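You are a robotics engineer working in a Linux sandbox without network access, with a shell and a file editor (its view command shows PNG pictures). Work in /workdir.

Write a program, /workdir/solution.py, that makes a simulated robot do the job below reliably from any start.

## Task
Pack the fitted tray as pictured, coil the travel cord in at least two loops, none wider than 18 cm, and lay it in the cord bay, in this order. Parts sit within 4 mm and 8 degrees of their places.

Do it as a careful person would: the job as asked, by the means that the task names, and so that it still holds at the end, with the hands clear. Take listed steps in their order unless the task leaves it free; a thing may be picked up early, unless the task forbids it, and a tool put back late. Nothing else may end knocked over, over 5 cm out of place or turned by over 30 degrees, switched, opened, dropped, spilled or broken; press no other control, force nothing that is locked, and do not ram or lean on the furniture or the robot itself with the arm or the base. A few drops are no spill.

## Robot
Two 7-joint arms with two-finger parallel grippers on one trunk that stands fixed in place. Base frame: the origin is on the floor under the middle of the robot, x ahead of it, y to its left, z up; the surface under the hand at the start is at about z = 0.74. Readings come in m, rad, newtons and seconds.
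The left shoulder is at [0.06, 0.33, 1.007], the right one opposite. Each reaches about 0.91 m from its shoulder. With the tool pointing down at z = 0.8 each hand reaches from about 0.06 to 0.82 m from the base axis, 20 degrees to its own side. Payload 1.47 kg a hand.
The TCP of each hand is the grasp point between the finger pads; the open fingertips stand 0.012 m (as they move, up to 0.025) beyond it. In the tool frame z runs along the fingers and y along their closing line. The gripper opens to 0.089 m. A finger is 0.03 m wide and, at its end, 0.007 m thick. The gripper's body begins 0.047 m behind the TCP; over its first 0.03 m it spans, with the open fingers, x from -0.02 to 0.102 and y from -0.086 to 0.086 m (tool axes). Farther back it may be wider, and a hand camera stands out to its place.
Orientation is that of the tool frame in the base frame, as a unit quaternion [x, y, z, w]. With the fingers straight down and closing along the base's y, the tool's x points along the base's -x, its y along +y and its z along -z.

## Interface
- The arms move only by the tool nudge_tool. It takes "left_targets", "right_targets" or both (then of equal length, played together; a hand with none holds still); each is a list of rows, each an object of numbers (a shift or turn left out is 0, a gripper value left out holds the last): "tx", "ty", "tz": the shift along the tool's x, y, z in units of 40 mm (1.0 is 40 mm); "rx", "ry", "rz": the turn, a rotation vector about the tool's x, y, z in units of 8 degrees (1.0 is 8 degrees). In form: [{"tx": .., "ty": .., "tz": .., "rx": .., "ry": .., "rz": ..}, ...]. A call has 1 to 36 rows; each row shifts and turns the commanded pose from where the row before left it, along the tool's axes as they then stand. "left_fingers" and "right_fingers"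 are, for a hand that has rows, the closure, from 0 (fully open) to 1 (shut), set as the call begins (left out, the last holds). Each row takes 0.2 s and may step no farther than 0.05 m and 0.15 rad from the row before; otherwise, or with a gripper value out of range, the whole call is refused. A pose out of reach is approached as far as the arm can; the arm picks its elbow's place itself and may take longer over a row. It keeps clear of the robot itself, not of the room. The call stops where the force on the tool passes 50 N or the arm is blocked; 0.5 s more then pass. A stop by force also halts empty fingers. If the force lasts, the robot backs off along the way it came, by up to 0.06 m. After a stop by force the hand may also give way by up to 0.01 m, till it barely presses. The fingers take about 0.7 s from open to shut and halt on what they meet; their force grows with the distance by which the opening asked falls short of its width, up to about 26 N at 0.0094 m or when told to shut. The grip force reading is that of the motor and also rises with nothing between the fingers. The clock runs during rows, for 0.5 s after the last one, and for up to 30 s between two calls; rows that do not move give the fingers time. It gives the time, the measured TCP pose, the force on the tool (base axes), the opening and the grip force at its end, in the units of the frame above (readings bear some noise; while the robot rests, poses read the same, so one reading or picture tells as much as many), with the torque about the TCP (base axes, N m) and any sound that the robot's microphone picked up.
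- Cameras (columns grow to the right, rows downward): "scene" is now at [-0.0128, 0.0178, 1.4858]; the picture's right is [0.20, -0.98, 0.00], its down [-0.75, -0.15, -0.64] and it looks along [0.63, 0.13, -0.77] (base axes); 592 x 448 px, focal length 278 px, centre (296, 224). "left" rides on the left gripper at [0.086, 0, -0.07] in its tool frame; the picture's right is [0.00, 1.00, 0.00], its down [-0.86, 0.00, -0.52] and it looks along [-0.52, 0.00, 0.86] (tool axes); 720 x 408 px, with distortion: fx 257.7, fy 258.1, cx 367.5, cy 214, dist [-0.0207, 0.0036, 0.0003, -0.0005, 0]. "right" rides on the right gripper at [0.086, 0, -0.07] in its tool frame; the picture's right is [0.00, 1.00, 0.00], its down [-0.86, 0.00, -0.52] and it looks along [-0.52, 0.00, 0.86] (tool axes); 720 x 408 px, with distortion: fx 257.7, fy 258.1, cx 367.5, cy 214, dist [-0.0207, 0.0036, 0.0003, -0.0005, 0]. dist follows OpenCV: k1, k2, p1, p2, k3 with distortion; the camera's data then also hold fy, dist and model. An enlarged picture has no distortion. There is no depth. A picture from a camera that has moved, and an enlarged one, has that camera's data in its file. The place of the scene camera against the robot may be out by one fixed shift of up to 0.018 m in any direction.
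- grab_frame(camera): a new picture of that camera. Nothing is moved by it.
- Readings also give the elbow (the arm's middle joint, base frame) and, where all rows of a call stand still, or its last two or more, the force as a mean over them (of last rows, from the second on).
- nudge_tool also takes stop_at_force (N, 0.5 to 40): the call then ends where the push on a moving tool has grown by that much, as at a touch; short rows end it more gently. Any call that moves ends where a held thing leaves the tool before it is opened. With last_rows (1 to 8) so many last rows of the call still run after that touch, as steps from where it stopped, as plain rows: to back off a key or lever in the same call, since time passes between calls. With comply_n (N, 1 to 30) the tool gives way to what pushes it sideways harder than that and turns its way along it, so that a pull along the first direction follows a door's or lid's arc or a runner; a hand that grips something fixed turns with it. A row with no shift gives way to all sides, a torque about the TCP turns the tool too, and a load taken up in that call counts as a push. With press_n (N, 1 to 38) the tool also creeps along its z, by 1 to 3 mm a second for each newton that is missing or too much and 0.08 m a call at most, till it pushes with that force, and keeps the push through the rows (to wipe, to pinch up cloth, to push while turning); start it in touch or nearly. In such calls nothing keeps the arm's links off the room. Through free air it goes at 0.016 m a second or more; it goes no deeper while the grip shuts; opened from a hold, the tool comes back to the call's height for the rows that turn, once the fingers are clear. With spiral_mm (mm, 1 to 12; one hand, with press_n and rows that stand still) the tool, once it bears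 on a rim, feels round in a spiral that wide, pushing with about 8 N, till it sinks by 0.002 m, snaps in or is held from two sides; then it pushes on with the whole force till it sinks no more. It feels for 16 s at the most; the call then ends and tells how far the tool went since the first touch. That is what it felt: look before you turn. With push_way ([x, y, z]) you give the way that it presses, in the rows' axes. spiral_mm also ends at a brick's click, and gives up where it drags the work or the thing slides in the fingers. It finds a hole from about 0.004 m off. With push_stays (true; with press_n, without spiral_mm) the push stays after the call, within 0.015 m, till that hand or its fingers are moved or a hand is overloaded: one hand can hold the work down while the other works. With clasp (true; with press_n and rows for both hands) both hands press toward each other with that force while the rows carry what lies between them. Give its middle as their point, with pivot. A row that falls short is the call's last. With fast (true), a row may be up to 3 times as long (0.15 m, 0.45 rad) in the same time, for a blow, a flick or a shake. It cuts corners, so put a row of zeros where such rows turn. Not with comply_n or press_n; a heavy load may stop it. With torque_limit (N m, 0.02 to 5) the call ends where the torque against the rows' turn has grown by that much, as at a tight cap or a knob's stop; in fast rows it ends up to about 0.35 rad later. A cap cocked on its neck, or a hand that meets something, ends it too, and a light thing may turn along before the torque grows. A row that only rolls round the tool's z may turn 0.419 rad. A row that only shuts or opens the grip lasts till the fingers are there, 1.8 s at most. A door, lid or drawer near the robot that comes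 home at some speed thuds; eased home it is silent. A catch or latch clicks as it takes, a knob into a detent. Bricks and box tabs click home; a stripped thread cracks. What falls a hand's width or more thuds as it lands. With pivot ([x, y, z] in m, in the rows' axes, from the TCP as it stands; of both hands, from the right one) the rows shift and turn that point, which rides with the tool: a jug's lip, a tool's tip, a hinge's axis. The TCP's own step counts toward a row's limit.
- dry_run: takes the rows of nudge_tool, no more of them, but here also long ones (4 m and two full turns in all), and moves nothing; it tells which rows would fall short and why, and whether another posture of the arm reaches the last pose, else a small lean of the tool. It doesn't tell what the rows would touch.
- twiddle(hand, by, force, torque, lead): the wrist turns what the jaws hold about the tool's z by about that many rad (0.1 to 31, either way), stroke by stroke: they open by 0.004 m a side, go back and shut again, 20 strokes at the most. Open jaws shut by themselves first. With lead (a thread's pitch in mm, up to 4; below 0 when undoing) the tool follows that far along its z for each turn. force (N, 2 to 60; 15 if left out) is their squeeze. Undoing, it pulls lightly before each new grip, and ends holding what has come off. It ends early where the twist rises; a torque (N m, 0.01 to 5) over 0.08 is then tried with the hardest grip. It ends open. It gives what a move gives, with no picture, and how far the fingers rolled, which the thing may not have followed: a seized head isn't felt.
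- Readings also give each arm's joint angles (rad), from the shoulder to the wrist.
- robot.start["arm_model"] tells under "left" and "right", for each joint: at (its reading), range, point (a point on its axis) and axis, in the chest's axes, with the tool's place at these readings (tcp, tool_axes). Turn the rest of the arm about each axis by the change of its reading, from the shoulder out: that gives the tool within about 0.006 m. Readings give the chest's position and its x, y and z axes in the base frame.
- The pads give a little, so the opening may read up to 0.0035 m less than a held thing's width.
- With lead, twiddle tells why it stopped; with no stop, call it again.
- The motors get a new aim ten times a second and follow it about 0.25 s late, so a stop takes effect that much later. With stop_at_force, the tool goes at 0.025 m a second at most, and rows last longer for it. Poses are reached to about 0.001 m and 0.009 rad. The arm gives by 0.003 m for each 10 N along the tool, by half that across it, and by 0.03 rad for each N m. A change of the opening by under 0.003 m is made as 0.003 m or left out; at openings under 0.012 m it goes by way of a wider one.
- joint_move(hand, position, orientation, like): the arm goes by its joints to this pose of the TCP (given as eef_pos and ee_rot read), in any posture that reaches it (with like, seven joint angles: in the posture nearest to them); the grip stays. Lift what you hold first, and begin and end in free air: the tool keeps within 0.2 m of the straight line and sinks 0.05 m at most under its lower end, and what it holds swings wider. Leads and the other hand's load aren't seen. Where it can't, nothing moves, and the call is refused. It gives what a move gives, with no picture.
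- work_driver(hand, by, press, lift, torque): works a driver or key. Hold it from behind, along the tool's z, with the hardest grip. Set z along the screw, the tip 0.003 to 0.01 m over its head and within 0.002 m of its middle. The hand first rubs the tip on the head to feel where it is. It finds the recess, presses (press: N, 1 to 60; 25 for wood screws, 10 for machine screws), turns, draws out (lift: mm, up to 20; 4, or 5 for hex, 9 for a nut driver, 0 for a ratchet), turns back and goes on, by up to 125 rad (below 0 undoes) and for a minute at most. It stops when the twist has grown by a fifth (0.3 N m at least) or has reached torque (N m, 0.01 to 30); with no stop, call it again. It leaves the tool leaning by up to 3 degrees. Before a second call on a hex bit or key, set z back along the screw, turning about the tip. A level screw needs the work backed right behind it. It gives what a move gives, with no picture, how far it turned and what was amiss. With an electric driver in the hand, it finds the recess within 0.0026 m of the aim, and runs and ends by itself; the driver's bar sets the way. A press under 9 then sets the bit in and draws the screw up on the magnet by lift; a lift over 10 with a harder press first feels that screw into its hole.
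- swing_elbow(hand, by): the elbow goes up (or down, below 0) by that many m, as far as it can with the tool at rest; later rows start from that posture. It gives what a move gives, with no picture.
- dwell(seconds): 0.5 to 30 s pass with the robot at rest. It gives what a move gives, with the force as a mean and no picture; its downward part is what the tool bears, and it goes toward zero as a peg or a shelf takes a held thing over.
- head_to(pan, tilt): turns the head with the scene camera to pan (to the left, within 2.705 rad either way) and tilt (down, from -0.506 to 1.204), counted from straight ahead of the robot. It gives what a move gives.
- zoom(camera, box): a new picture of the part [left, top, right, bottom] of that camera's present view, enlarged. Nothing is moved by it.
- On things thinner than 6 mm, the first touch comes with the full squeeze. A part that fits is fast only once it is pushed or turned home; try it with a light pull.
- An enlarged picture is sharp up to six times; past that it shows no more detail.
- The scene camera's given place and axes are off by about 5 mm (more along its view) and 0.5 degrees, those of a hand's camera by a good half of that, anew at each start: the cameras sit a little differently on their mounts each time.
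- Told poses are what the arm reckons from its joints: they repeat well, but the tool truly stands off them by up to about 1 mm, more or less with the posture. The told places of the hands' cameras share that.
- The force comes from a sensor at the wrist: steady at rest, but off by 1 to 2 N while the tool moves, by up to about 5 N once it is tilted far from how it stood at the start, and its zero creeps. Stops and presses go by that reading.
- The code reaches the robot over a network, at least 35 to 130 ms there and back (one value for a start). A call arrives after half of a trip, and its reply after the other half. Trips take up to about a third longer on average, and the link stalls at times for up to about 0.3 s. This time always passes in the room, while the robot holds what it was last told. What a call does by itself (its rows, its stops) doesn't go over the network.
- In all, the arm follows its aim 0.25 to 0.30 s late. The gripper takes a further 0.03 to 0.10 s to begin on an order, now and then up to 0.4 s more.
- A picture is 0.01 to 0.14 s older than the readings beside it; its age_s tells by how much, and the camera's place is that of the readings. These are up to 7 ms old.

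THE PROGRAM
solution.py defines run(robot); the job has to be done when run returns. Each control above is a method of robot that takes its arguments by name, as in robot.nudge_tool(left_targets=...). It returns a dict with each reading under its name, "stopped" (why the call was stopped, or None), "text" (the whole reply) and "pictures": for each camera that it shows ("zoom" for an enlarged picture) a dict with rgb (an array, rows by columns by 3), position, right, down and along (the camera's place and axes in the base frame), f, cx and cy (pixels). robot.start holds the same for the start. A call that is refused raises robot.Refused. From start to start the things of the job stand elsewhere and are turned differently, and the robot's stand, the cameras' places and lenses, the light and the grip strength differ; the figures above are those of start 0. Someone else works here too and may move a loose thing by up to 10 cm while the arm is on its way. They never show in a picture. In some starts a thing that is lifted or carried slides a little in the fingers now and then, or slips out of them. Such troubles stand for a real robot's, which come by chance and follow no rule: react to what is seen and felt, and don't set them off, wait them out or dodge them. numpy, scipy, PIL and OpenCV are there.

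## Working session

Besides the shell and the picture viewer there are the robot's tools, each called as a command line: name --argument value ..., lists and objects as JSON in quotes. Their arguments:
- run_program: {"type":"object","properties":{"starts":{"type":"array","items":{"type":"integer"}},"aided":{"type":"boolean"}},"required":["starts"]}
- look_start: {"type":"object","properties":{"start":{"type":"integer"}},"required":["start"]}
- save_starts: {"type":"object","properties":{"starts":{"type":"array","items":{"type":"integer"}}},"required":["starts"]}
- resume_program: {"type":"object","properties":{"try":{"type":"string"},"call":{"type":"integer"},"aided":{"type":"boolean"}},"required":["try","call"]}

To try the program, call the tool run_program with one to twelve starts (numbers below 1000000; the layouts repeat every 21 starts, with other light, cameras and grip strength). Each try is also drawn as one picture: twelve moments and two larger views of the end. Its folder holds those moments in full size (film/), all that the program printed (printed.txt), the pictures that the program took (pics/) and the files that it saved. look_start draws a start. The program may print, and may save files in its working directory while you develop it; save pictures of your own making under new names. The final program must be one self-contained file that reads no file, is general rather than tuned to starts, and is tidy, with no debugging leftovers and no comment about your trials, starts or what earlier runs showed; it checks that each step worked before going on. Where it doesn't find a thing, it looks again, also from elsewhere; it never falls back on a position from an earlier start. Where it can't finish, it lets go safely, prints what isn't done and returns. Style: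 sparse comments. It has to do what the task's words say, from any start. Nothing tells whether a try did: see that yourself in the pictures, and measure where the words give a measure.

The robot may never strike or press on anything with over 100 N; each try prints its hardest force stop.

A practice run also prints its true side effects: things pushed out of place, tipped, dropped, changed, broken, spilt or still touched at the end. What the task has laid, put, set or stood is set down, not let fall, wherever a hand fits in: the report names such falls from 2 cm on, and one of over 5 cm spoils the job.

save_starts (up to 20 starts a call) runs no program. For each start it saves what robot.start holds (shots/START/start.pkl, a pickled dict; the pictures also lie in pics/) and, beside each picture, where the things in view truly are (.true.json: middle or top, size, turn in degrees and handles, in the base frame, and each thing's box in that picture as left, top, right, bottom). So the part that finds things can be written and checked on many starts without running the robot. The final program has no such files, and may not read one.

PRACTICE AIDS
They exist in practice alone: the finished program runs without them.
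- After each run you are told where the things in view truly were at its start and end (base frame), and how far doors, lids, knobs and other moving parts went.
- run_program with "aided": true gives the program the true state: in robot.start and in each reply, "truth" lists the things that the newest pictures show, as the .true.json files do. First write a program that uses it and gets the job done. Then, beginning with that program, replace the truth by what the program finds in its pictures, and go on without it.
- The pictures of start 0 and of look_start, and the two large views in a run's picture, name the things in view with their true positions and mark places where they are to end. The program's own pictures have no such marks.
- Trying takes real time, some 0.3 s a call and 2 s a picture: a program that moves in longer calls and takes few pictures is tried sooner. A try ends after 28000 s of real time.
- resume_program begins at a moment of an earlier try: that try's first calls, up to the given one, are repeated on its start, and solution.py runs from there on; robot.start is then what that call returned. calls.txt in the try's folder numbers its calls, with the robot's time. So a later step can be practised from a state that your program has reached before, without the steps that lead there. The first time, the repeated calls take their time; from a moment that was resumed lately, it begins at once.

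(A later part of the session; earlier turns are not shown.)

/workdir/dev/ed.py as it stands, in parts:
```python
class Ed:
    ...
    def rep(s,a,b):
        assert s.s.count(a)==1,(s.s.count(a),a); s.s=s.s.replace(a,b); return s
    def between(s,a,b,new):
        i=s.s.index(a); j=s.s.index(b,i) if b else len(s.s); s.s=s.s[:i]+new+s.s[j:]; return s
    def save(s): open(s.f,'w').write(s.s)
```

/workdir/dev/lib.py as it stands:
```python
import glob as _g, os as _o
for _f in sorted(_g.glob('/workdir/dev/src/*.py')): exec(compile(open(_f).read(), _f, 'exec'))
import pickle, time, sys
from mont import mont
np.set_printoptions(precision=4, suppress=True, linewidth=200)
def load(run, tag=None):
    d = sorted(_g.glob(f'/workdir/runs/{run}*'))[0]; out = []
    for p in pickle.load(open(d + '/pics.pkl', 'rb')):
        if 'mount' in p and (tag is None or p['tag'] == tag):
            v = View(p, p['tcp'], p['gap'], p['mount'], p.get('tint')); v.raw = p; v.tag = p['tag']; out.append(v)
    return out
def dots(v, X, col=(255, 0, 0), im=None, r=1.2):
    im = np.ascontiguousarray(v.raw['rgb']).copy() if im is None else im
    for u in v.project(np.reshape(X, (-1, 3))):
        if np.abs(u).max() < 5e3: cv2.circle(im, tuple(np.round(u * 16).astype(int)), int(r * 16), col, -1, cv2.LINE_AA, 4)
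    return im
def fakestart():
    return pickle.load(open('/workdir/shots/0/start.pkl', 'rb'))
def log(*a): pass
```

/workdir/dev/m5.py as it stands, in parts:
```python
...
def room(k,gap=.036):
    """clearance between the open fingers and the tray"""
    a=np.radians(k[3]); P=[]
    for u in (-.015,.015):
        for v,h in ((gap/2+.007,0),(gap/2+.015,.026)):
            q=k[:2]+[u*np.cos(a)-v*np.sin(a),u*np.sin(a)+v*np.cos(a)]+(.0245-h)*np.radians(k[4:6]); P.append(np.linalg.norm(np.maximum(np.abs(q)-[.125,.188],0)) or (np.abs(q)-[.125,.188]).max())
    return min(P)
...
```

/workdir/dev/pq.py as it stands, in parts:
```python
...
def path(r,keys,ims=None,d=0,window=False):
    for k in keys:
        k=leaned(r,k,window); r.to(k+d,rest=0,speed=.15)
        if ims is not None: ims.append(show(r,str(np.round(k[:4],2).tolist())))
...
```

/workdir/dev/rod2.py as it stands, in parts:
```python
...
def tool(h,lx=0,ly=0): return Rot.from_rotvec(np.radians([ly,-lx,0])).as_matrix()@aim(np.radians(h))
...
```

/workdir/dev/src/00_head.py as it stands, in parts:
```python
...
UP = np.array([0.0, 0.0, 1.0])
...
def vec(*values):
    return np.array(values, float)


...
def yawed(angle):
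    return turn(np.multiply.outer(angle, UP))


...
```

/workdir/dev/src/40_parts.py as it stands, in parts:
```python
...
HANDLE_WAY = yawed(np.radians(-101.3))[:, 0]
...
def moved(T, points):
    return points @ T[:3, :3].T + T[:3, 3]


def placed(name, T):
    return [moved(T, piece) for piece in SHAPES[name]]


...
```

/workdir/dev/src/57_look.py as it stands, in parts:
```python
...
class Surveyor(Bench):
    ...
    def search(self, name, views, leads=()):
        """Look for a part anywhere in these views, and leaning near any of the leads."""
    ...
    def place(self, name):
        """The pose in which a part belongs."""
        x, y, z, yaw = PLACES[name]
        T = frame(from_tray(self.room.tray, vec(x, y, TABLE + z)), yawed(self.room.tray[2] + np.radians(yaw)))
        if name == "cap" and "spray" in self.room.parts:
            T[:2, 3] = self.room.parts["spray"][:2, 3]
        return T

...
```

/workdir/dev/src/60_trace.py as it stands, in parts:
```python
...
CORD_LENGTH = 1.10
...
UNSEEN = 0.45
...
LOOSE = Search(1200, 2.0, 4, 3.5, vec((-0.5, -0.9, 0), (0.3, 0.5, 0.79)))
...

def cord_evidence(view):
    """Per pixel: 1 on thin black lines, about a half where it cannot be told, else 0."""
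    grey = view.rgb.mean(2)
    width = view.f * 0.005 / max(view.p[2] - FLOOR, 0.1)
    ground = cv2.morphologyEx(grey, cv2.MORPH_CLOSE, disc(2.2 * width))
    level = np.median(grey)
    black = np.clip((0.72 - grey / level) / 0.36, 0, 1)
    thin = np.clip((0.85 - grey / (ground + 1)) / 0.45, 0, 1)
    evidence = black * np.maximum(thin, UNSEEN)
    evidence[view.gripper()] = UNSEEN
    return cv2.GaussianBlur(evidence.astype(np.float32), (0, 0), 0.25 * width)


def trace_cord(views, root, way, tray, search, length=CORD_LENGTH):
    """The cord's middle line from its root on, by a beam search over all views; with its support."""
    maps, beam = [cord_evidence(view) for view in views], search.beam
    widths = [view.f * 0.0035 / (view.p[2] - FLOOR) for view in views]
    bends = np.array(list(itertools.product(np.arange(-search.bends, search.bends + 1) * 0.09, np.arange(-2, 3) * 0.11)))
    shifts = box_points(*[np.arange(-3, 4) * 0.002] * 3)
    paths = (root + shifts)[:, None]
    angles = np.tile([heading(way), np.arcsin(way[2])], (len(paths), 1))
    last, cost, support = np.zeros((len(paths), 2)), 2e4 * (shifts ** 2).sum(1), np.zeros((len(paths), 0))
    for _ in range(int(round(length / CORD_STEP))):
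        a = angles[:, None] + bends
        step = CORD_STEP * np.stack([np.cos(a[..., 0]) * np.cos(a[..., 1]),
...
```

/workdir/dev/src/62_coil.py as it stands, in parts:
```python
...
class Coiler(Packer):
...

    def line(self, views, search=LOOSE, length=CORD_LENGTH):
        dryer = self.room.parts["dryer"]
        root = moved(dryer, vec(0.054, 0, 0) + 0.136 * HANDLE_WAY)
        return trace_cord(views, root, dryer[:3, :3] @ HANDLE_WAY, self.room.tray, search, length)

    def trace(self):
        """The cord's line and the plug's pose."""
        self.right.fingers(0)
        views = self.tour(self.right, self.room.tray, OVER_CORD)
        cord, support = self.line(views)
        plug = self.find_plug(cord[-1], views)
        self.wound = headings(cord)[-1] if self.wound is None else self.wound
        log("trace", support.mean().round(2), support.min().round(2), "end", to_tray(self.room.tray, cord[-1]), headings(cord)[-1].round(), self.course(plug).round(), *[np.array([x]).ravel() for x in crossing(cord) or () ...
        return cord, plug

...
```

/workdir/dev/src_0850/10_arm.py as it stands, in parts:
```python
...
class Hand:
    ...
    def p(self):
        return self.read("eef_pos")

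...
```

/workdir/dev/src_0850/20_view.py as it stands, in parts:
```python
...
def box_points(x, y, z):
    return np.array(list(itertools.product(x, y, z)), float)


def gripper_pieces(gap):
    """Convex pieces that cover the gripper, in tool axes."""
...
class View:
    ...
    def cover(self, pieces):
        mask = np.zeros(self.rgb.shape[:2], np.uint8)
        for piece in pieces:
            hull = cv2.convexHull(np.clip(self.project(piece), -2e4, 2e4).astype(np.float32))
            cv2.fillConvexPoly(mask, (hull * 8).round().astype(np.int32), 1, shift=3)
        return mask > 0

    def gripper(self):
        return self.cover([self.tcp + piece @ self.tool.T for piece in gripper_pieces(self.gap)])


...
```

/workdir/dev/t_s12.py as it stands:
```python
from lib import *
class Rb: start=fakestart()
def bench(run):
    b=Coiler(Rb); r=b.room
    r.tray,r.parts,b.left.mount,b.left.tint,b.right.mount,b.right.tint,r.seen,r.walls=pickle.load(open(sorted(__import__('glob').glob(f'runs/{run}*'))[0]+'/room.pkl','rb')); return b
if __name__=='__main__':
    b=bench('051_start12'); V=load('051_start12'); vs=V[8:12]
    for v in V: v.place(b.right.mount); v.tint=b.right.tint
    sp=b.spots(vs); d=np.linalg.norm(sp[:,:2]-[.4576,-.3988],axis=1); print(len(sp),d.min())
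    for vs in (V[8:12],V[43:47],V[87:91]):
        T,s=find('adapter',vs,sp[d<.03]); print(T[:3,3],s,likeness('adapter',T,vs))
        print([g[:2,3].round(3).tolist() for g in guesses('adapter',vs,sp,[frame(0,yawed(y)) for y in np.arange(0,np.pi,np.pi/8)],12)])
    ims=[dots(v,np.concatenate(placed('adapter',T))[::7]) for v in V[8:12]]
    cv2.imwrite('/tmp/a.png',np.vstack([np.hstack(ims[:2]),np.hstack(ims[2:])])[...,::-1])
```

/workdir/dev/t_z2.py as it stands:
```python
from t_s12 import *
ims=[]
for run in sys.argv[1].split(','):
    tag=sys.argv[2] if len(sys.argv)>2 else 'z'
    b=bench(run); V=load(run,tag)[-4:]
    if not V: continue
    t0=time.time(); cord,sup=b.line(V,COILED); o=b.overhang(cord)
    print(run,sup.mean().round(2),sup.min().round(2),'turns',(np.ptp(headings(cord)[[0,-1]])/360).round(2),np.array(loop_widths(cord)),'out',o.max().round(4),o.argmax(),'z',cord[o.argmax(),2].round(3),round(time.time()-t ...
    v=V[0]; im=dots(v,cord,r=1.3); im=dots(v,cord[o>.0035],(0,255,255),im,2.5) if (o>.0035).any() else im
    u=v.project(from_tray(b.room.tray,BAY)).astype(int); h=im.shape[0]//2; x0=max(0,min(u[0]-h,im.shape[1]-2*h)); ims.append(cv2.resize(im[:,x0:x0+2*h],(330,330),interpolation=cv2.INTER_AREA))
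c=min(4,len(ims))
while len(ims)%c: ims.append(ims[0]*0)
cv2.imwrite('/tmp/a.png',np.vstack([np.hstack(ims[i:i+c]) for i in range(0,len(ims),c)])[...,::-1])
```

View /tmp/a.png

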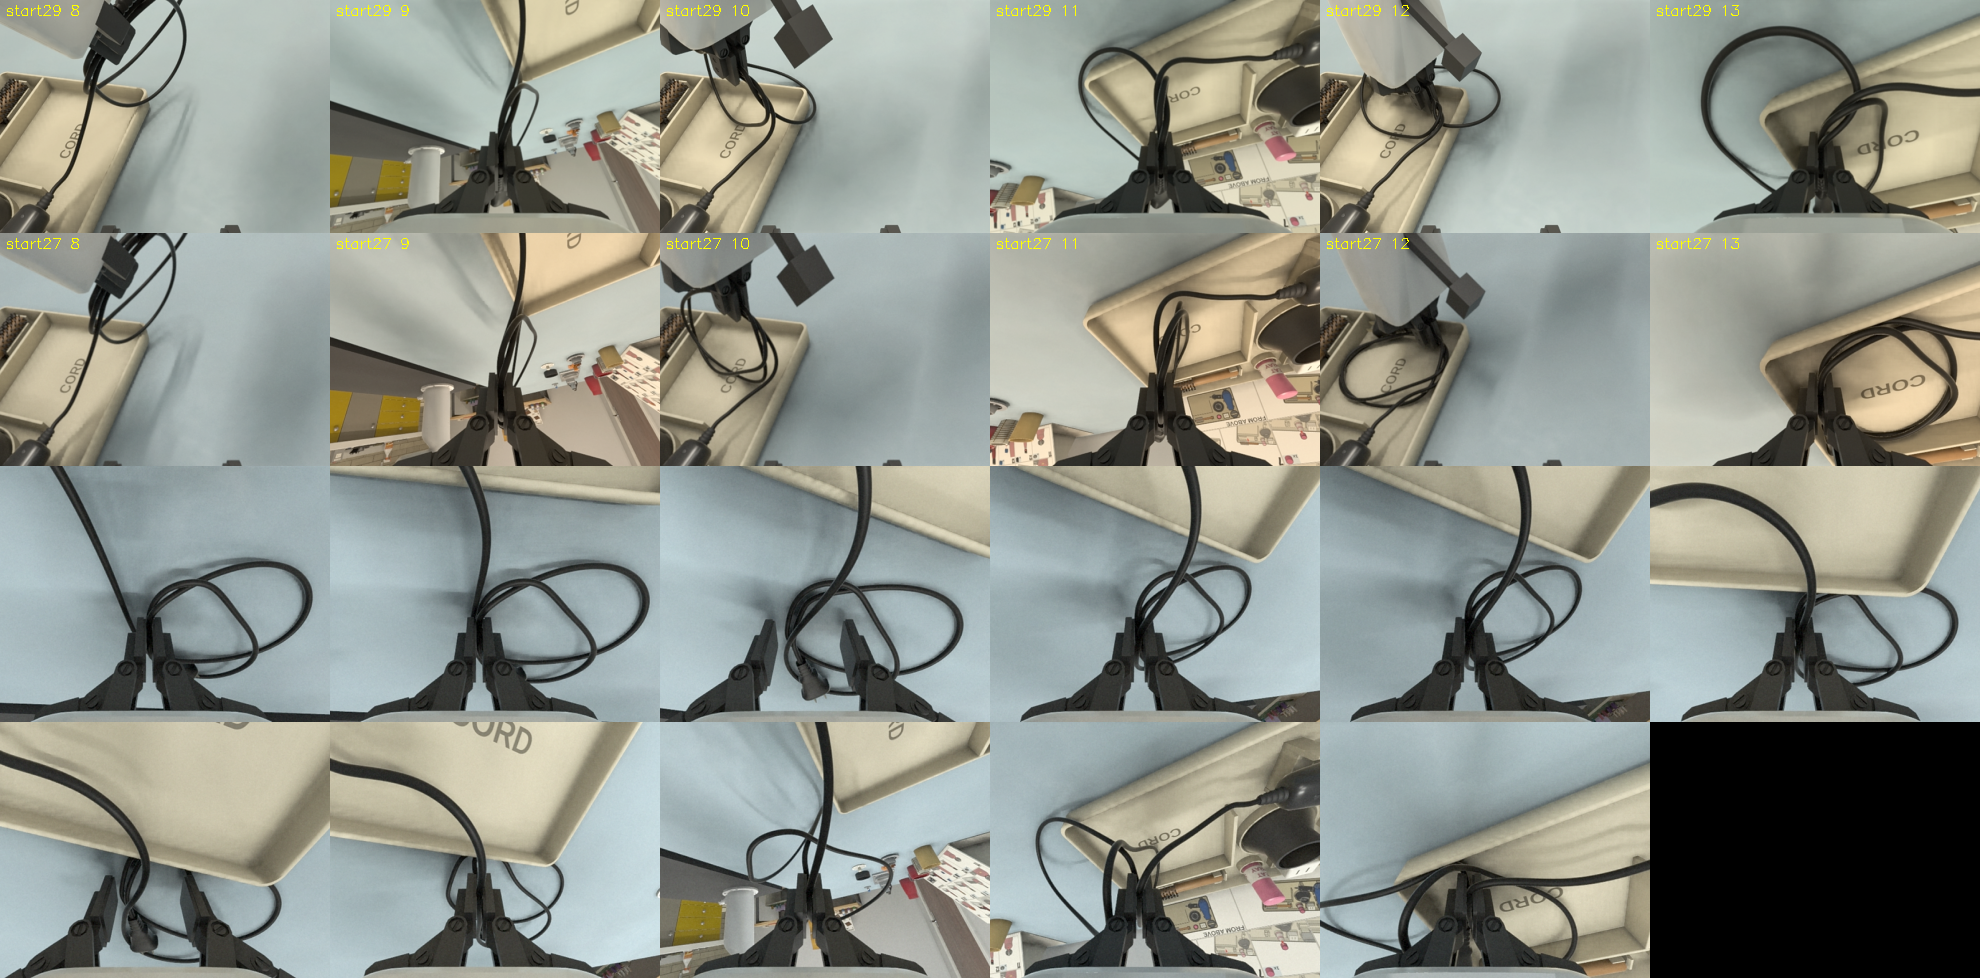

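```bash
cd /workdir; cat dev/ed.py; grep -n "def placed" -A8 dev/src/40_parts.py; grep -n "BAY" dev/src/35_tray.py dev/src/40_parts.py dev/src/45_find.py | head; cat dev/t_keys.py; cat dev/e_s.py; cat dev/e_c1.py; python3 - <<'E'
import pickle
for r in ('052_start22','053_start22','054_start22'):
    P=pickle.load(open(f'/workdir/runs/{r}/pics.pkl','rb')); print(r,[p['tag'] for p in P])
E
```

```text
class Ed:
    def __init__(s,f): s.f='/workdir/dev/src/'+f; s.s=open(s.f).read()
    def rep(s,a,b):
        assert s.s.count(a)==1,(s.s.count(a),a); s.s=s.s.replace(a,b); return s
    def between(s,a,b,new):
        i=s.s.index(a); j=s.s.index(b,i) if b else len(s.s); s.s=s.s[:i]+new+s.s[j:]; return s
    def save(s): open(s.f,'w').write(s.s)
47:def placed(name, T):
48-    return [moved(T, piece) for piece in SHAPES[name]]
49-
50-
51-def outline(view, pieces, step):
52-    """Points that make up the silhouette of the pieces, and its outward normals in the picture."""
53-    hulls = []
54-    for piece in pieces:
55-        uv = view.project(piece)
from lib import *
class Rb: start=fakestart()
b=Coiler(Rb); K=eval(sys.argv[1]); back=eval(sys.argv[2]) if len(sys.argv)>2 else True
for tray in ((.625,.11),(.625,.06),(.675,.06),(.675,.11)):
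    b.room.tray=vec(*tray,0); ks=[np.r_[k,0,0][:6] for k in K]; q=None; out=[]
    for a,c in zip([ks[0]]+ks,ks):
        worst=0; q4=9
        for k in np.linspace(a,c,5)[1:]:
            p,R=b.pose(k,back); q,m=b.right.chain.inverse(p,R,q,30,.3); worst=max(worst,m[0]); q4=min(q4,q[0,3])
        out.append(f'{worst*1000:.0f}/{q4:.1f}/{np.degrees(np.arccos(-R[2,2]*.99999)):.0f}')
    print(tray,*out,q[0].round(1))
K=[(-.205,-.09,.84,205,15,15),(-.18,-.10,.89,215,10,28),(-.15,-.11,.915,240,10,32),(-.125,-.115,.92,280,10,38),(-.09,-.115,.915,320,5,38),(-.075,-.115,.90,337,5,30),(-.073,-.12,.86,337,5,18),(-.075,-.145,.815,337,0,8),(-.077,-.152,.777,337)]
LOOKS=(2,3,5,7,8)
def run(robot):
    b = restore(robot); R, L = b.right, b.left; t=b.room.tray*[1,1,0]; TAG[0]='w'
    try:
        key=np.r_[to_tray(b.room.tray,R.p+.022*(R.R[:,2]+UP)),200,15]; b.watch(.02)
        if 0:
            TAG[0]='low'; p0,R0=L.p,L.R
            for e,f in (((-.24,.15,.90),100),((-.16,.17,.93),75)):
                b.travel(L,*viewpoint(t+e,t+vec(-.17,-.07,.78),np.radians(f))); b.watch(.02); log(L.p,L.read('joint angles'),L.read('elbow'))
            b.travel(L,p0,R0); TAG[0]='w'
        for i,k in enumerate(K):
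            b.stroke([key,k],True); key=k
            if i in LOOKS: b.watch(.02)
        for gap in (0.012, 0.018, 0.026): R.fingers(gap)
        R.move(R.p + 0.03 * UP, step=0.004); R.move(R.p + 0.09 * UP)
        print(b.coiled())
    except Trouble as t: print('gave up', t)
    finally: dump(); keep(b)
def run(robot):
    b = restore(robot); R, L = b.right, b.left
    try:
        b.refit_tray(b.tour(R, b.room.tray, RIGHT_TRAY), b.others(None))
        b.coil()
    except Trouble as t: print('gave up', t)
    finally: dump()
052_start22 ['w', 'w', 'low', 'low', 'low', 'low', 'w', 'w', 'w', 'w', 'w', 'w', 'w', 'w', 'z', 'z', 'z', 'z']
053_start22 ['w', 'w', 'w', 'w', 'w', 'w', 'w', 'w', 'w', 'w', 'w', 'w', 'z', 'z', 'z', 'z']
054_start22 ['w', 'w', 'w', 'w', 'w', 'w', 'w', 'w', 'w', 'w', 'w', 'w', 'z', 'z', 'z', 'z']
```

```bash
cd /workdir; cat > dev/t_body.py <<'E'
from t_s12 import *
def hand_pieces(gap):
    ring=yawed(np.linspace(0,2*np.pi,12,endpoint=False))[:,:,0]
    palm=np.r_[box_points((-0.02,0.02),(-0.04,0.04),(-0.047,)),0.046*ring-0.125*UP,0.05*ring-0.3*UP]
    cam=box_points((0.07,0.105),(-0.018,0.018),(-0.06,-0.095))
    arm=np.r_[box_points((0.08,0.095),(-0.007,0.007),(-0.085,)),box_points((0.03,),(-0.007,0.007),(-0.11,-0.125))]
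    return gripper_pieces(gap)+[palm,cam,arm]
ims=[]
def show(l,r):
    m=l.cover([r.tcp+p@r.tool.T for p in hand_pieces(r.gap)]).astype(np.uint8)
    im=(255*(l.raw['rgb']/255)**.75).astype(np.uint8); cs,_=cv2.findContours(m,cv2.RETR_LIST,cv2.CHAIN_APPROX_SIMPLE); cv2.drawContours(im,cs,-1,(255,0,0),1); ims.append(cv2.resize(im,(600,340),interpolation=cv2.INTER_AREA))
V=load('052_start22')
for i in (0,2,4): show(V[i],V[i+1])
V=load('055_start29','w')
for i in (4,8,12): show(V[i],V[i+1])
cv2.imwrite('/tmp/a.png',np.vstack([np.hstack(ims[:3]),np.hstack(ims[3:])])[...,::-1])
E
python3 dev/t_body.py; grep -n "BAY" dev/src/*.py | head -3; head -8 runs/052_start22/log.txt
```

```text
dev/src/58_pack.py:7:BAY = vec(-0.039, -0.098, FLOOR)
dev/src/58_pack.py:8:BAY_HALF = vec(0.080, 0.084)
dev/src/58_pack.py:136:        options, staged = [plan] if plan else [], np.linalg.norm(to_tray(self.room.tray, T[:3, 3]) - BAY) < 0.02
[0.3912 0.1476 0.879 ] [ 1.2 -0.5 -0.7  3.   0.8 -0.2  1.2] [0.1 0.4 1.3] #4
[0.431  0.1734 0.8986] [ 0.3 -0.3  0.   2.7  1.1  0.5  0.3] [0.  0.3 1.3] #6
stroke None [ -0.2  -0.2   0.8 208. ] [-0.0593 -0.0656  0.1474] 0.2 [ 0.6  0.4  0.2  2.  -0.7  1.   0.8] 0.0043 #6
stroke None [ -0.1  -0.2   0.8 245. ] [-1.2 -0.1 -0.9] 0.3 [ 0.6  0.3  0.2  2.1 -0.9  0.9  0.2] 0.0043 #6
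stroke None [ -0.1  -0.2   0.8 250. ] [0.2 0.6 1.1] 0.3 [ 0.5  0.8  0.3  1.3 -0.4  1.6 -0.4] 0.0043 #6
stroke None [ -0.1  -0.2   0.8 290. ] [-0.7007 -0.1562 -0.8213] 0.4 [ 0.5  0.6  0.3  1.7 -0.7  1.3 -0.8] 0.0043 #8
stroke None [ -0.1  -0.1   0.9 330. ] [ 0.6 -0.3  1.2] 0.3 [ 0.3  0.4  0.4  2.  -0.8  0.8 -1.4] 0.0043 #10
stroke None [ -0.1  -0.1   0.9 345. ] [ 0.7169  0.0613 -0.2658] 0.2 [ 0.1  0.4  0.6  1.9 -0.5  0.8 -1.9] 0.0043 #10
```

View /tmp/a.png

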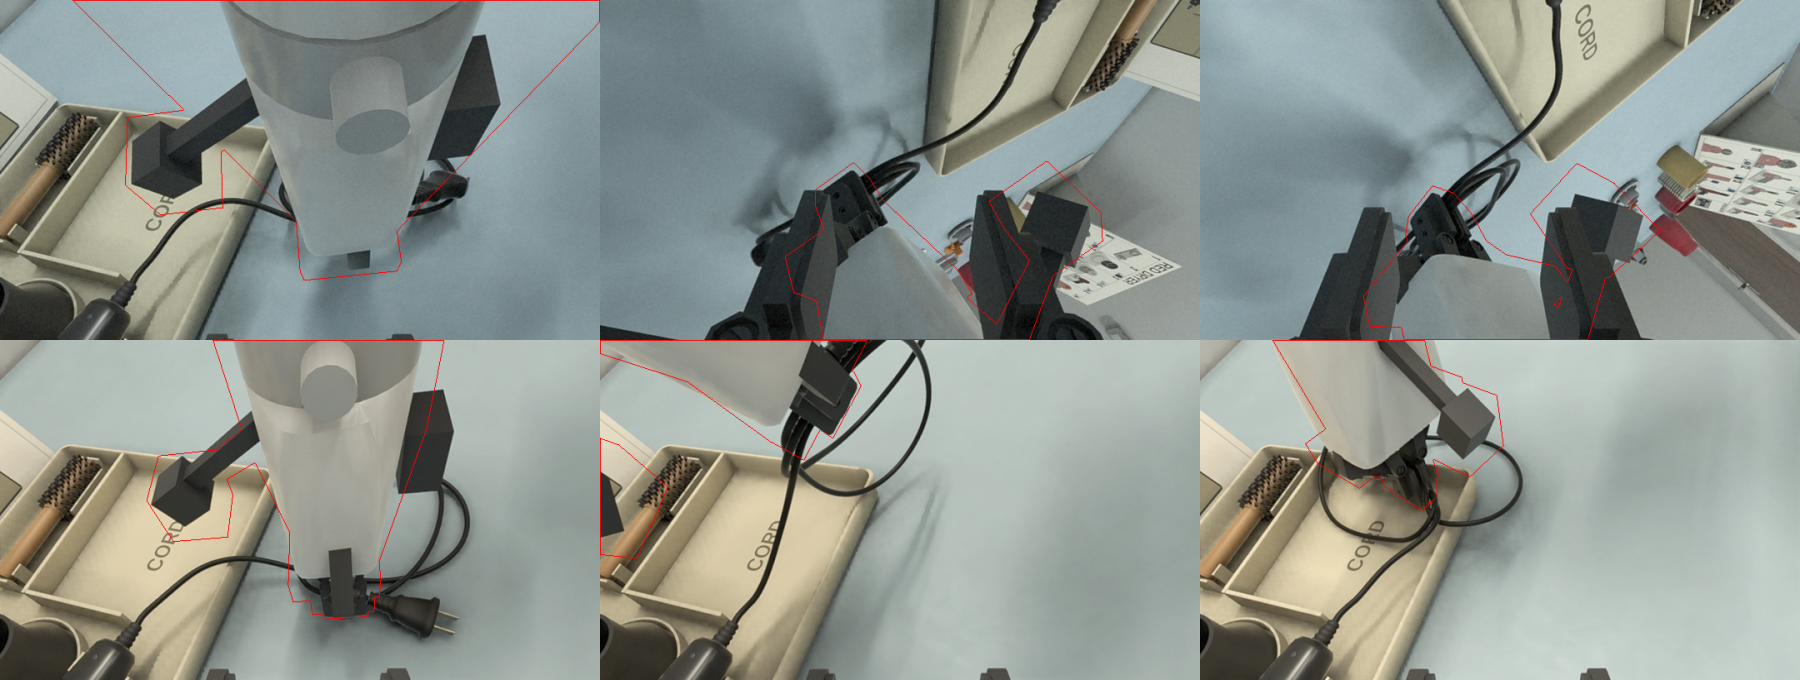

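```bash
cd /workdir; cat > dev/cw3.py <<'E'
import pickle,cv2,numpy as np,sys,glob
# cw3.py RUNPREFIX tag "idx list (from first w-block end)" size cols
runs=sorted(x for r in sys.argv[1].split(',') for x in glob.glob(f'/workdir/runs/{r}*')); S=int(sys.argv[4]); c=int(sys.argv[5]); crop=eval(sys.argv[6]) if len(sys.argv)>6 else (.15,0,.85,.85); ims=[]
for d in runs:
    A=pickle.load(open(d+'/pics.pkl','rb')); I=[i for i,p in enumerate(A) if p['tag']==sys.argv[2]]
    I=[i for k,i in enumerate(I) if i-k==I[0]]
    for k in eval(sys.argv[3]):
        if len(I)<=max(k,-k-1): ims.append(np.zeros((int(S*(crop[3]-crop[1])*411/((crop[2]-crop[0])*720)),S,3),np.uint8)); continue
        m=A[I[k]]['rgb']; H,W=m.shape[:2]; m=m[int(crop[1]*H):int(crop[3]*H),int(crop[0]*W):int(crop[2]*W)]
        m=cv2.resize((255*(m/255)**.75).astype(np.uint8),(S,int(S*(crop[3]-crop[1])*411/((crop[2]-crop[0])*720))),interpolation=cv2.INTER_AREA); cv2.putText(m,f"{d.split('start')[-1]}:{k}",(3,14),0,.5,(255,0,0),1); ims.append(m)
while len(ims)%c: ims.append(ims[0]*0)
cv2.imwrite('/tmp/a.png',np.vstack([np.hstack(ims[i:i+c]) for i in range(0,len(ims),c)])[...,::-1])
E
python3 dev/cw3.py 055 w "[-5,-3,-1]" 300 6
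```

```text
(no output)
```

View /tmp/a.png

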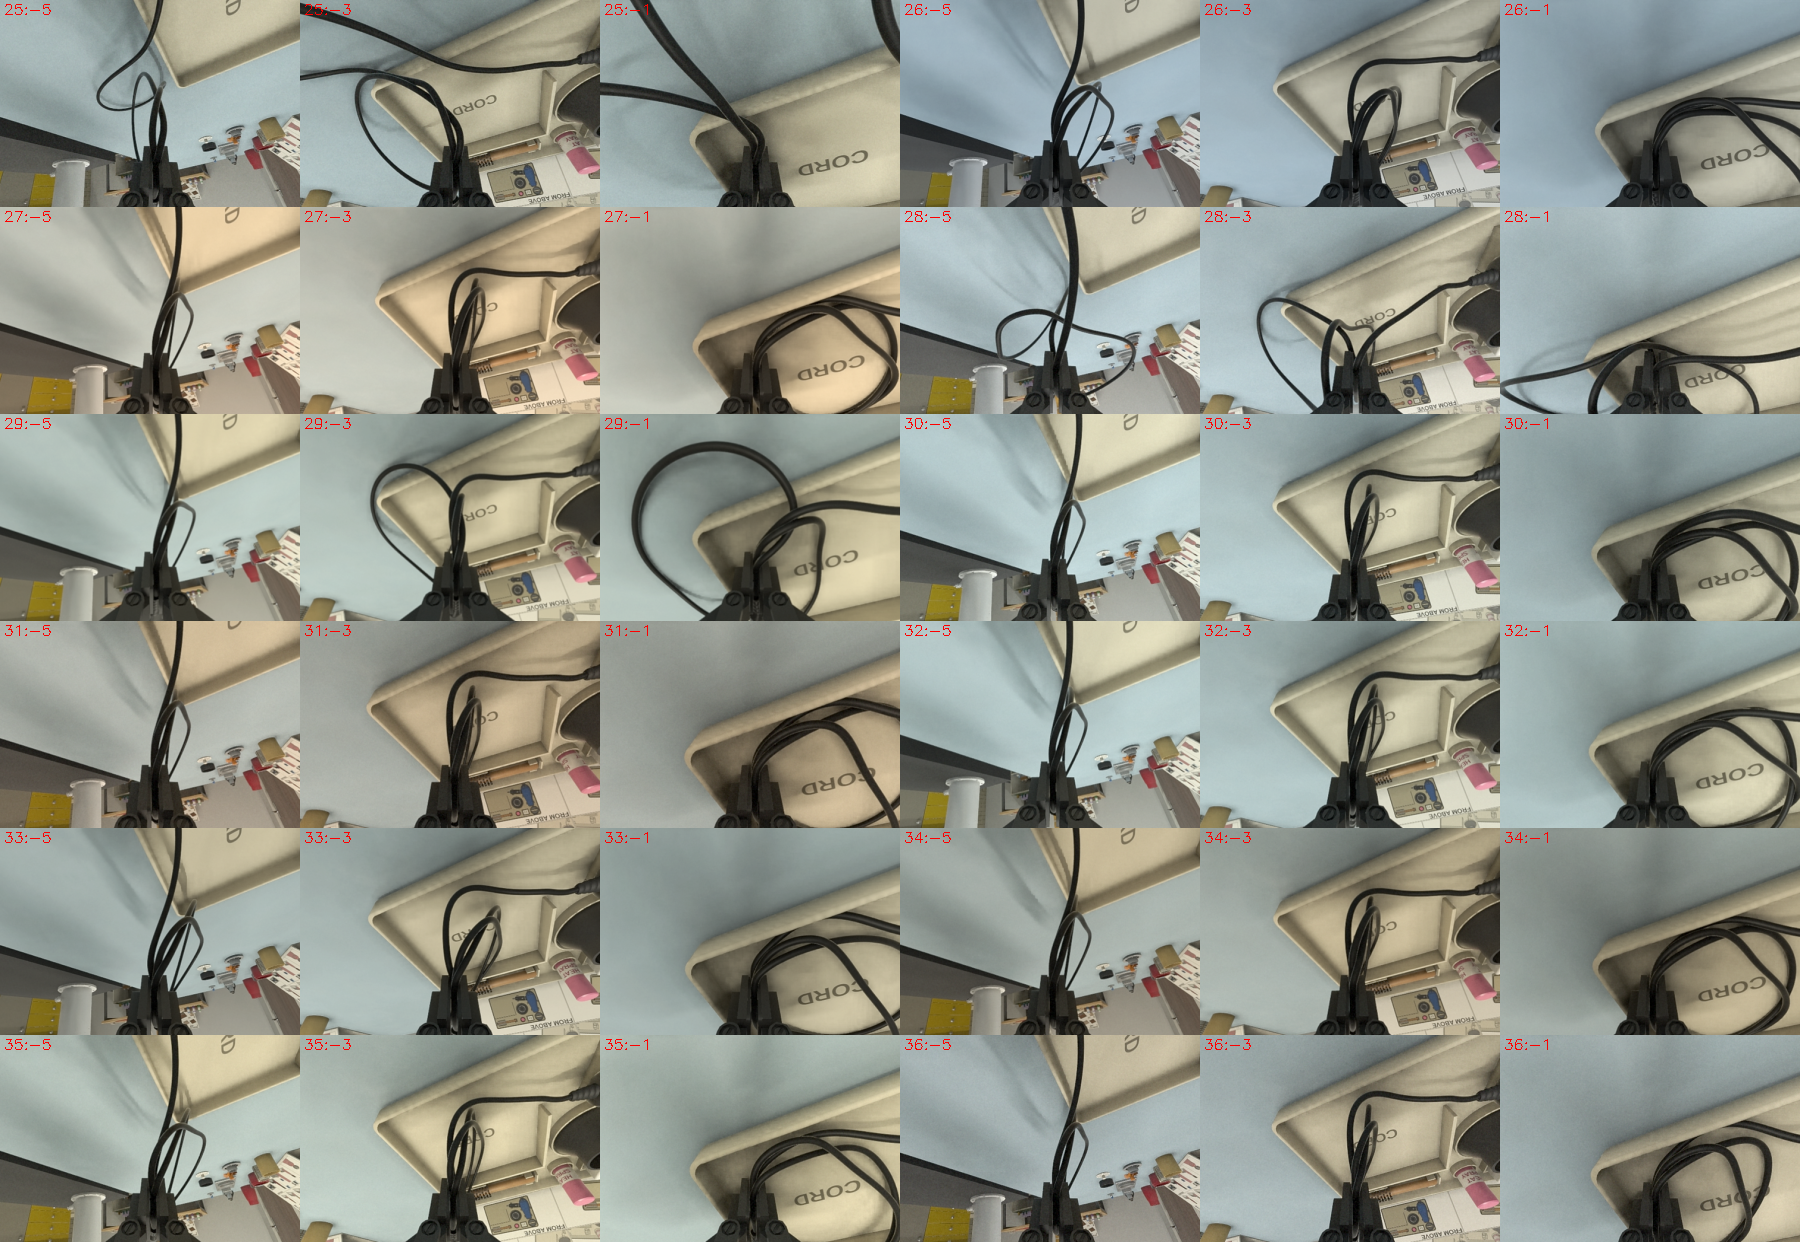

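```bash
cd /workdir; python3 dev/cw3.py 055 w "[1,3,5]" 300 6 "(.25,0.05,.85,.95)"; grep -H "^touch\|^lower" runs/055_start*/log.txt | awk -F: '{s=substr($1,15,2); if(s!=p) printf "\n%s ",s; p=s; printf "%s | ",$2}' | sed 's/  */ /g; s/#[0-9]*//g' | cut -c1-260
```

```text
25 touch 0.7408  | lower [-214.5 -92.1 785. 185.2] [[48, -13, 29], [20, -7, 36]]  | lower [-208.6 -75.5 777. 185.2] [[17, 4, 35], [-12, 0, 29]]  | touch 0.7449  | 
26 touch 0.7407  | lower [-212.4 -93.8 785. 185. ] [[51, -12, 27], [23, -6, 36]]  | lower [-212. -76.3 777. 185. ] [[11, 3, 29], [-18, 0, 22]]  | touch 0.7404  | 
27 touch 0.7406  | lower [-218.1 -84.6 785. 185.1] [[46, -21, 29], [17, -16, 36]]  | lower [-220. -66.5 777. 185.1] [[9, 0, 34], [-20, 0, 43]]  | touch 0.7403  | 
28 touch 0.7414  | lower [-225.7 -83.8 785. 185.1] [[37, -23, 25], [8, -18, 32]]  | lower [-220.7 -66.9 777. 185.1] [[15, 2, 34], [-14, 0, 43]]  | touch 0.7416  | lower [-157.9 -114.3 785. 185.1] [[43, 46, 70], [16, 35, 71]]  | lower [-153.4 -95.4 777. 185.1] 
29 touch 0.7407  | lower [-215.6 -92.2 785. 185.1] [[47, -12, 29], [19, -6, 38]]  | lower [-216.6 -74.1 777. 185.1] [[10, 0, 25], [-20, 0, 22]]  | touch 0.7408  | 
30 touch 0.741  | lower [-226.4 -82.1 785. 184.9] [[37, -23, 27], [8, -19, 34]]  | lower [-220. -64.3 777. 184.9] [[17, 0, 28], [-13, 1, 25]]  | touch 0.741  | 
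31 touch 0.7405  | lower [-222.9 -82.6 785. 185.3] [[40, -23, 29], [11, -19, 35]]  | lower [-220.6 -65.2 777. 185.3] [[12, -1, 34], [-16, 0, 43]]  | touch 0.7403  | 
32 touch 0.7402  | lower [-220.6 -81.6 785. 184.7] [[43, -25, 27], [14, -21, 33]]  | lower [-222. -64. 777. 184.7] [[9, -1, 36], [-20, 0, 43]]  | touch 0.7404  | 
33 touch 0.7401  | lower [-222.7 -84.4 785. 184.8] [[40, -23, 28], [11, -18, 35]]  | lower [-217.7 -64.8 777. 184.8] [[16, -1, 38], [-14, -2, 44]]  | touch 0.7406  | 
34 touch 0.739  | lower [-220.9 -83.9 785. 185.4] [[43, -22, 26], [14, -17, 33]]  | lower [-222.6 -66.6 777. 185.4] [[9, 0, 33], [-20, 0, 42]]  | touch 0.7387  | 
35 touch 0.7402  | lower [-212.2 -92.6 785. 185. ] [[49, -14, 26], [22, -7, 36]]  | lower [-211.2 -75.3 777. 185. ] [[12, 2, 31], [-17, 1, 24]]  | touch 0.7404  | 
36 touch 0.7401  | lower [-222.7 -81.7 785. 185.1] [[40, -23, 29], [11, -18, 35]]  | lower [-217.4 -64.3 777. 185.1] [[17, 0, 35], [-12, 0, 43]]  | touch 0.7404  | 
```

View /tmp/a.png

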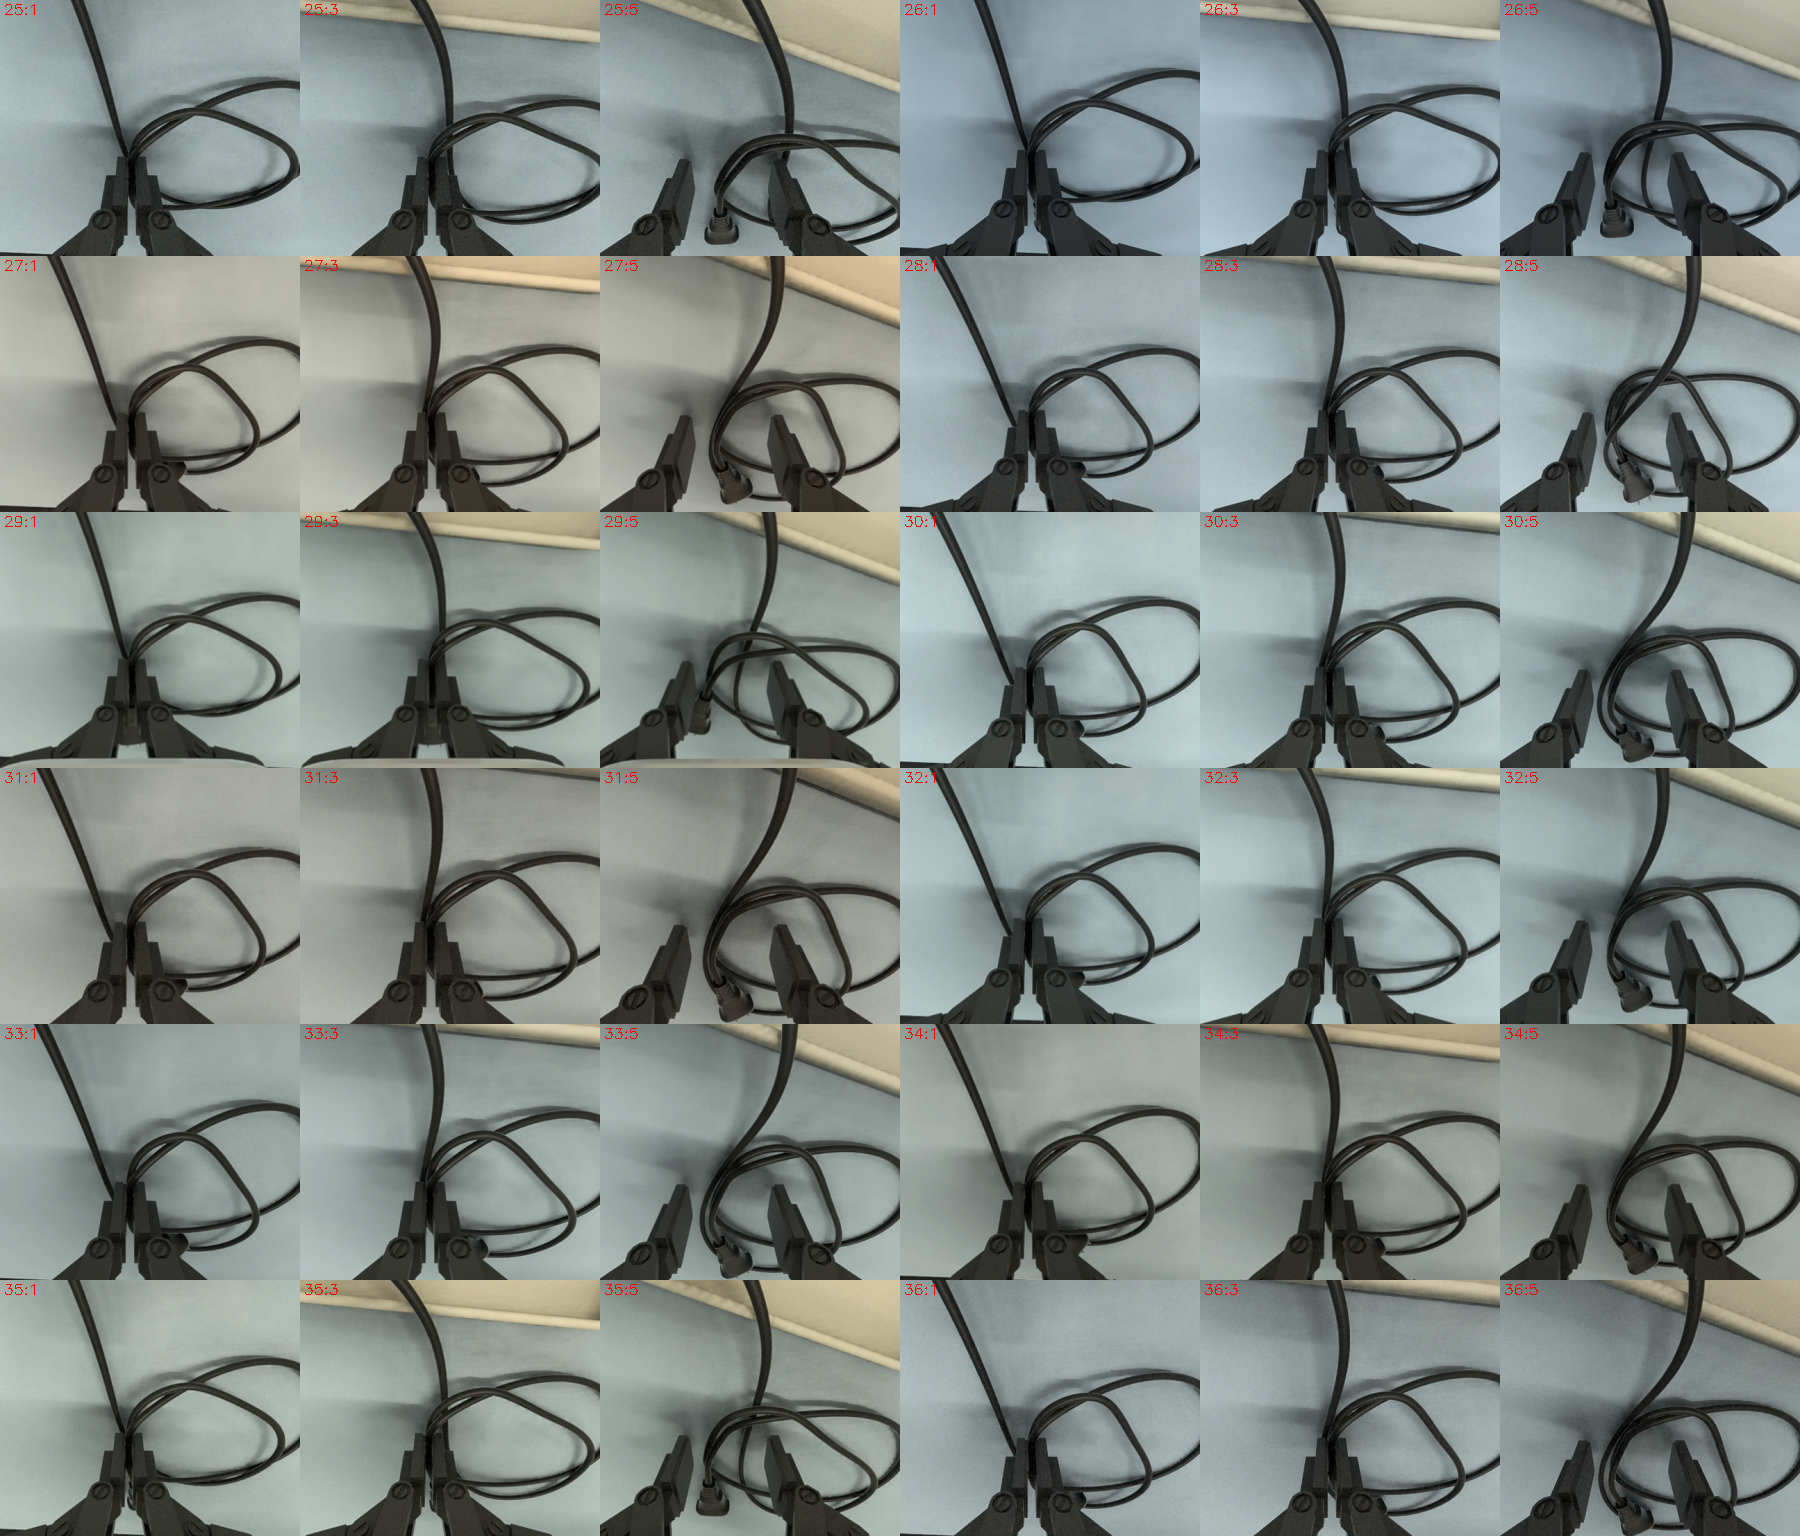

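```bash
cd /workdir; for s in 25 26 29 35 27 28 30 31 32 33 34 36; do echo -n "$s: "; sed -n '/PACKED/,/^lower/p' runs/055_start$s/log.txt | grep "^trace\|^pinch\|^work\|^stroke None \[ *-0.2  *-0.1" | tail -n +2 | sed 's/#[0-9]*//; s/trace.*\] [0-9.]* [0-9.]* \[\(0.[0-9]*\)\] \[\(0.[0-9]*\)\].*\] \[\(.*\)\] \[\(.*\)\]/X \1 \2 \3 \4/; s/stroke.*\] /end /; s/work \([0-9.]\{5\}\)[0-9]*/w \1/; s/pinch/p/' | tr '\n' '|' | cut -c1-250; echo; done; for s in 25 26 29 35 27 28 30 31 32 33 34 36; do echo -n "$s: "; sed -n '/^lower/,/^lead/p' runs/055_start$s/log.txt | grep "^pinch" | awk '{printf "%s/%d ",$2*10000,$3}' | cut -c1-200; echo; done
```

```text
25: X 0.6169 0.0579 -121.4 81.5 |p 0.0045 28.0 |end 0.0048 |

26: X 0.6189 0.0439 -121.3 82.7 |p 0.0048 21.1 |end 0.0048 |

29: X 0.6069 0.0559 -120.8 81.5 |X 0.6209 0.0379 -113.1 76.4 |X 0.6229 0.0499 -112.9 86.5 |p 0.0047 27.8 |end 0.0047 |

35: X 0.6109 0.0539 -123.5 86.7 |X 0.6229 0.0339 -115.8 81.5 |X 0.6249 0.0539 -120.9 91.9 |p 0.0048 27.3 |end 0.0048 |

27: X 0.6328 0.0519 -118.4 86.6 |p 0.0048 17.1 |w 0.008 0 |p 0.0048 22.2 |end 0.0048 |

28: X 0.6169 0.0559 -120.2 81.5 |p 0.0044 28.0 |end 0.0044 |

30: X 0.6289 0.0559 -117.5 87.8 |p 0.0048 6.1 |w 0.008 0 |p 0.0048 22.2 |end 0.0048 |

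31: X 0.6269 0.0539 -118.8 86.7 |p 0.0048 6.9 |w 0.008 0 |p 0.0048 22.3 |end 0.0048 |

32: trace 0.65 0.52 end [-0.171  -0.3317  0.7427] -24.0 -23.0 |X 0.6269 0.0539 -118.8 86.7 |p 0.0069 1.6 |w 0.014 0.2 |p 0.0048 20.9 |end 0.0048 |

33: X 0.6229 0.0619 -117. 86.6 |p 0.0043 27.7 |end 0.0043 |

34: X 0.6269 0.0619 -118.9 86.7 |p 0.0049 7.4 |w 0.008 0 |p 0.0049 23.0 |end 0.0049 |

36: X 0.6229 0.0579 -118.1 86.7 |p 0.0049 28.1 |end 0.0049 |

25: 45/28 

26: 82/7 71/7 82/17 85/9 71/20 75/21 61/21 61/7 61/21 65/9 48/21 

29: 43/28 

35: 60/15 48/27 

27: 56/5 44/27 

28: 83/12 83/13 60/21 80/12 71/27 68/22 71/27 80/18 77/19 77/21 71/28 71/16 44/27 

30: 55/3 48/27 

31: 52/5 44/28 

32: 45/21 

33: 43/28 

34: 43/27 

36: 49/7 46/24 
```

```bash
cd /workdir; cp -r dev/src dev/src_0950; python3 - <<'E'
import sys; sys.path.insert(0,'dev')
from ed import Ed
e=Ed('60_trace.py')
e.rep('def cord_evidence(view):','def cord_evidence(view, hidden=()):')
e.rep('    evidence[view.gripper()] = UNSEEN\n','    evidence[view.gripper() | view.cover(hidden)] = UNSEEN\n')
e.rep('def trace_cord(views, root, way, tray, search, length=CORD_LENGTH):','def trace_cord(views, maps, root, way, tray, search, length):')
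e.rep('    maps, beam = [cord_evidence(view) for view in views], search.beam\n','    beam = search.beam\n')
e.save()
e=Ed('62_coil.py')
e.between('    def line(self','    def trace(self','''    def line(self, views, search=LOOSE, length=CORD_LENGTH, hidden=None):
        """Trace the cord; hidden holds, for each view, the pieces of what stands before it."""
        dryer, brush = self.room.parts["dryer"], placed("brush", self.place("brush"))
        root = moved(dryer, vec(0.054, 0, 0) + 0.136 * HANDLE_WAY)
        maps = [cord_evidence(view, [*brush, *pieces]) for view, pieces in zip(views, hidden or [[]] * len(views))]
        return trace_cord(views, maps, root, dryer[:3, :3] @ HANDLE_WAY, self.room.tray, search, length)

''')
e.save()
E
python3 dev/t_z2.py 055_start26,055_start27,055_start30,055_start31,055_start32,055_start33,055_start34,055_start35,055_start36 z0; cp /tmp/a.png /tmp/b.png; python3 dev/t_z2.py 055_start26,055_start33,055_start35,055_start36 z1; python3 -c "
import cv2,numpy as np
cv2.imwrite('/tmp/a.png',np.vstack([cv2.imread('/tmp/b.png'),cv2.imread('/tmp/a.png')]))"
```

```text
055_start26 0.9 0.49 turns 2.18 [0.155  0.1655] out 0.0085 84 z 0.775 5.6
055_start27 0.8 0.45 turns 2.31 [0.1472 0.1599] out 0.0 0 z 0.781 5.6
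055_start30 0.79 0.34 turns 0.5 [0.1867] out 0.024 39 z 0.801 5.8
055_start31 0.81 0.29 turns 1.96 [0.1435 0.1966] out 0.0294 39 z 0.806 5.5
055_start32 0.64 0.43 turns 2.41 [0.1458 0.1639] out 0.0011 57 z 0.746 5.8
055_start33 0.87 0.6 turns 2.23 [0.157  0.1543] out 0.0071 80 z 0.782 5.5
055_start34 0.75 0.11 turns 1.73 [0.2354] out 0.034 82 z 0.759 6.1
055_start35 0.89 0.46 turns 2.21 [0.1593 0.1592] out 0.0141 81 z 0.779 6.0
055_start36 0.87 0.48 turns 2.13 [0.1619 0.1731] out 0.015 74 z 0.784 5.9
055_start26 0.81 0.34 turns 2.45 [0.1628] out 0.0278 40 z 0.796 6.0
055_start33 0.83 0.24 turns 1.91 [0.1543 0.1977] out 0.0283 39 z 0.8 5.7
055_start35 0.84 0.32 turns 1.95 [0.1647 0.1862] out 0.0276 36 z 0.778 5.6
055_start36 0.91 0.54 turns 2.18 [0.163  0.1504] out 0.0036 78 z 0.774 5.7
```

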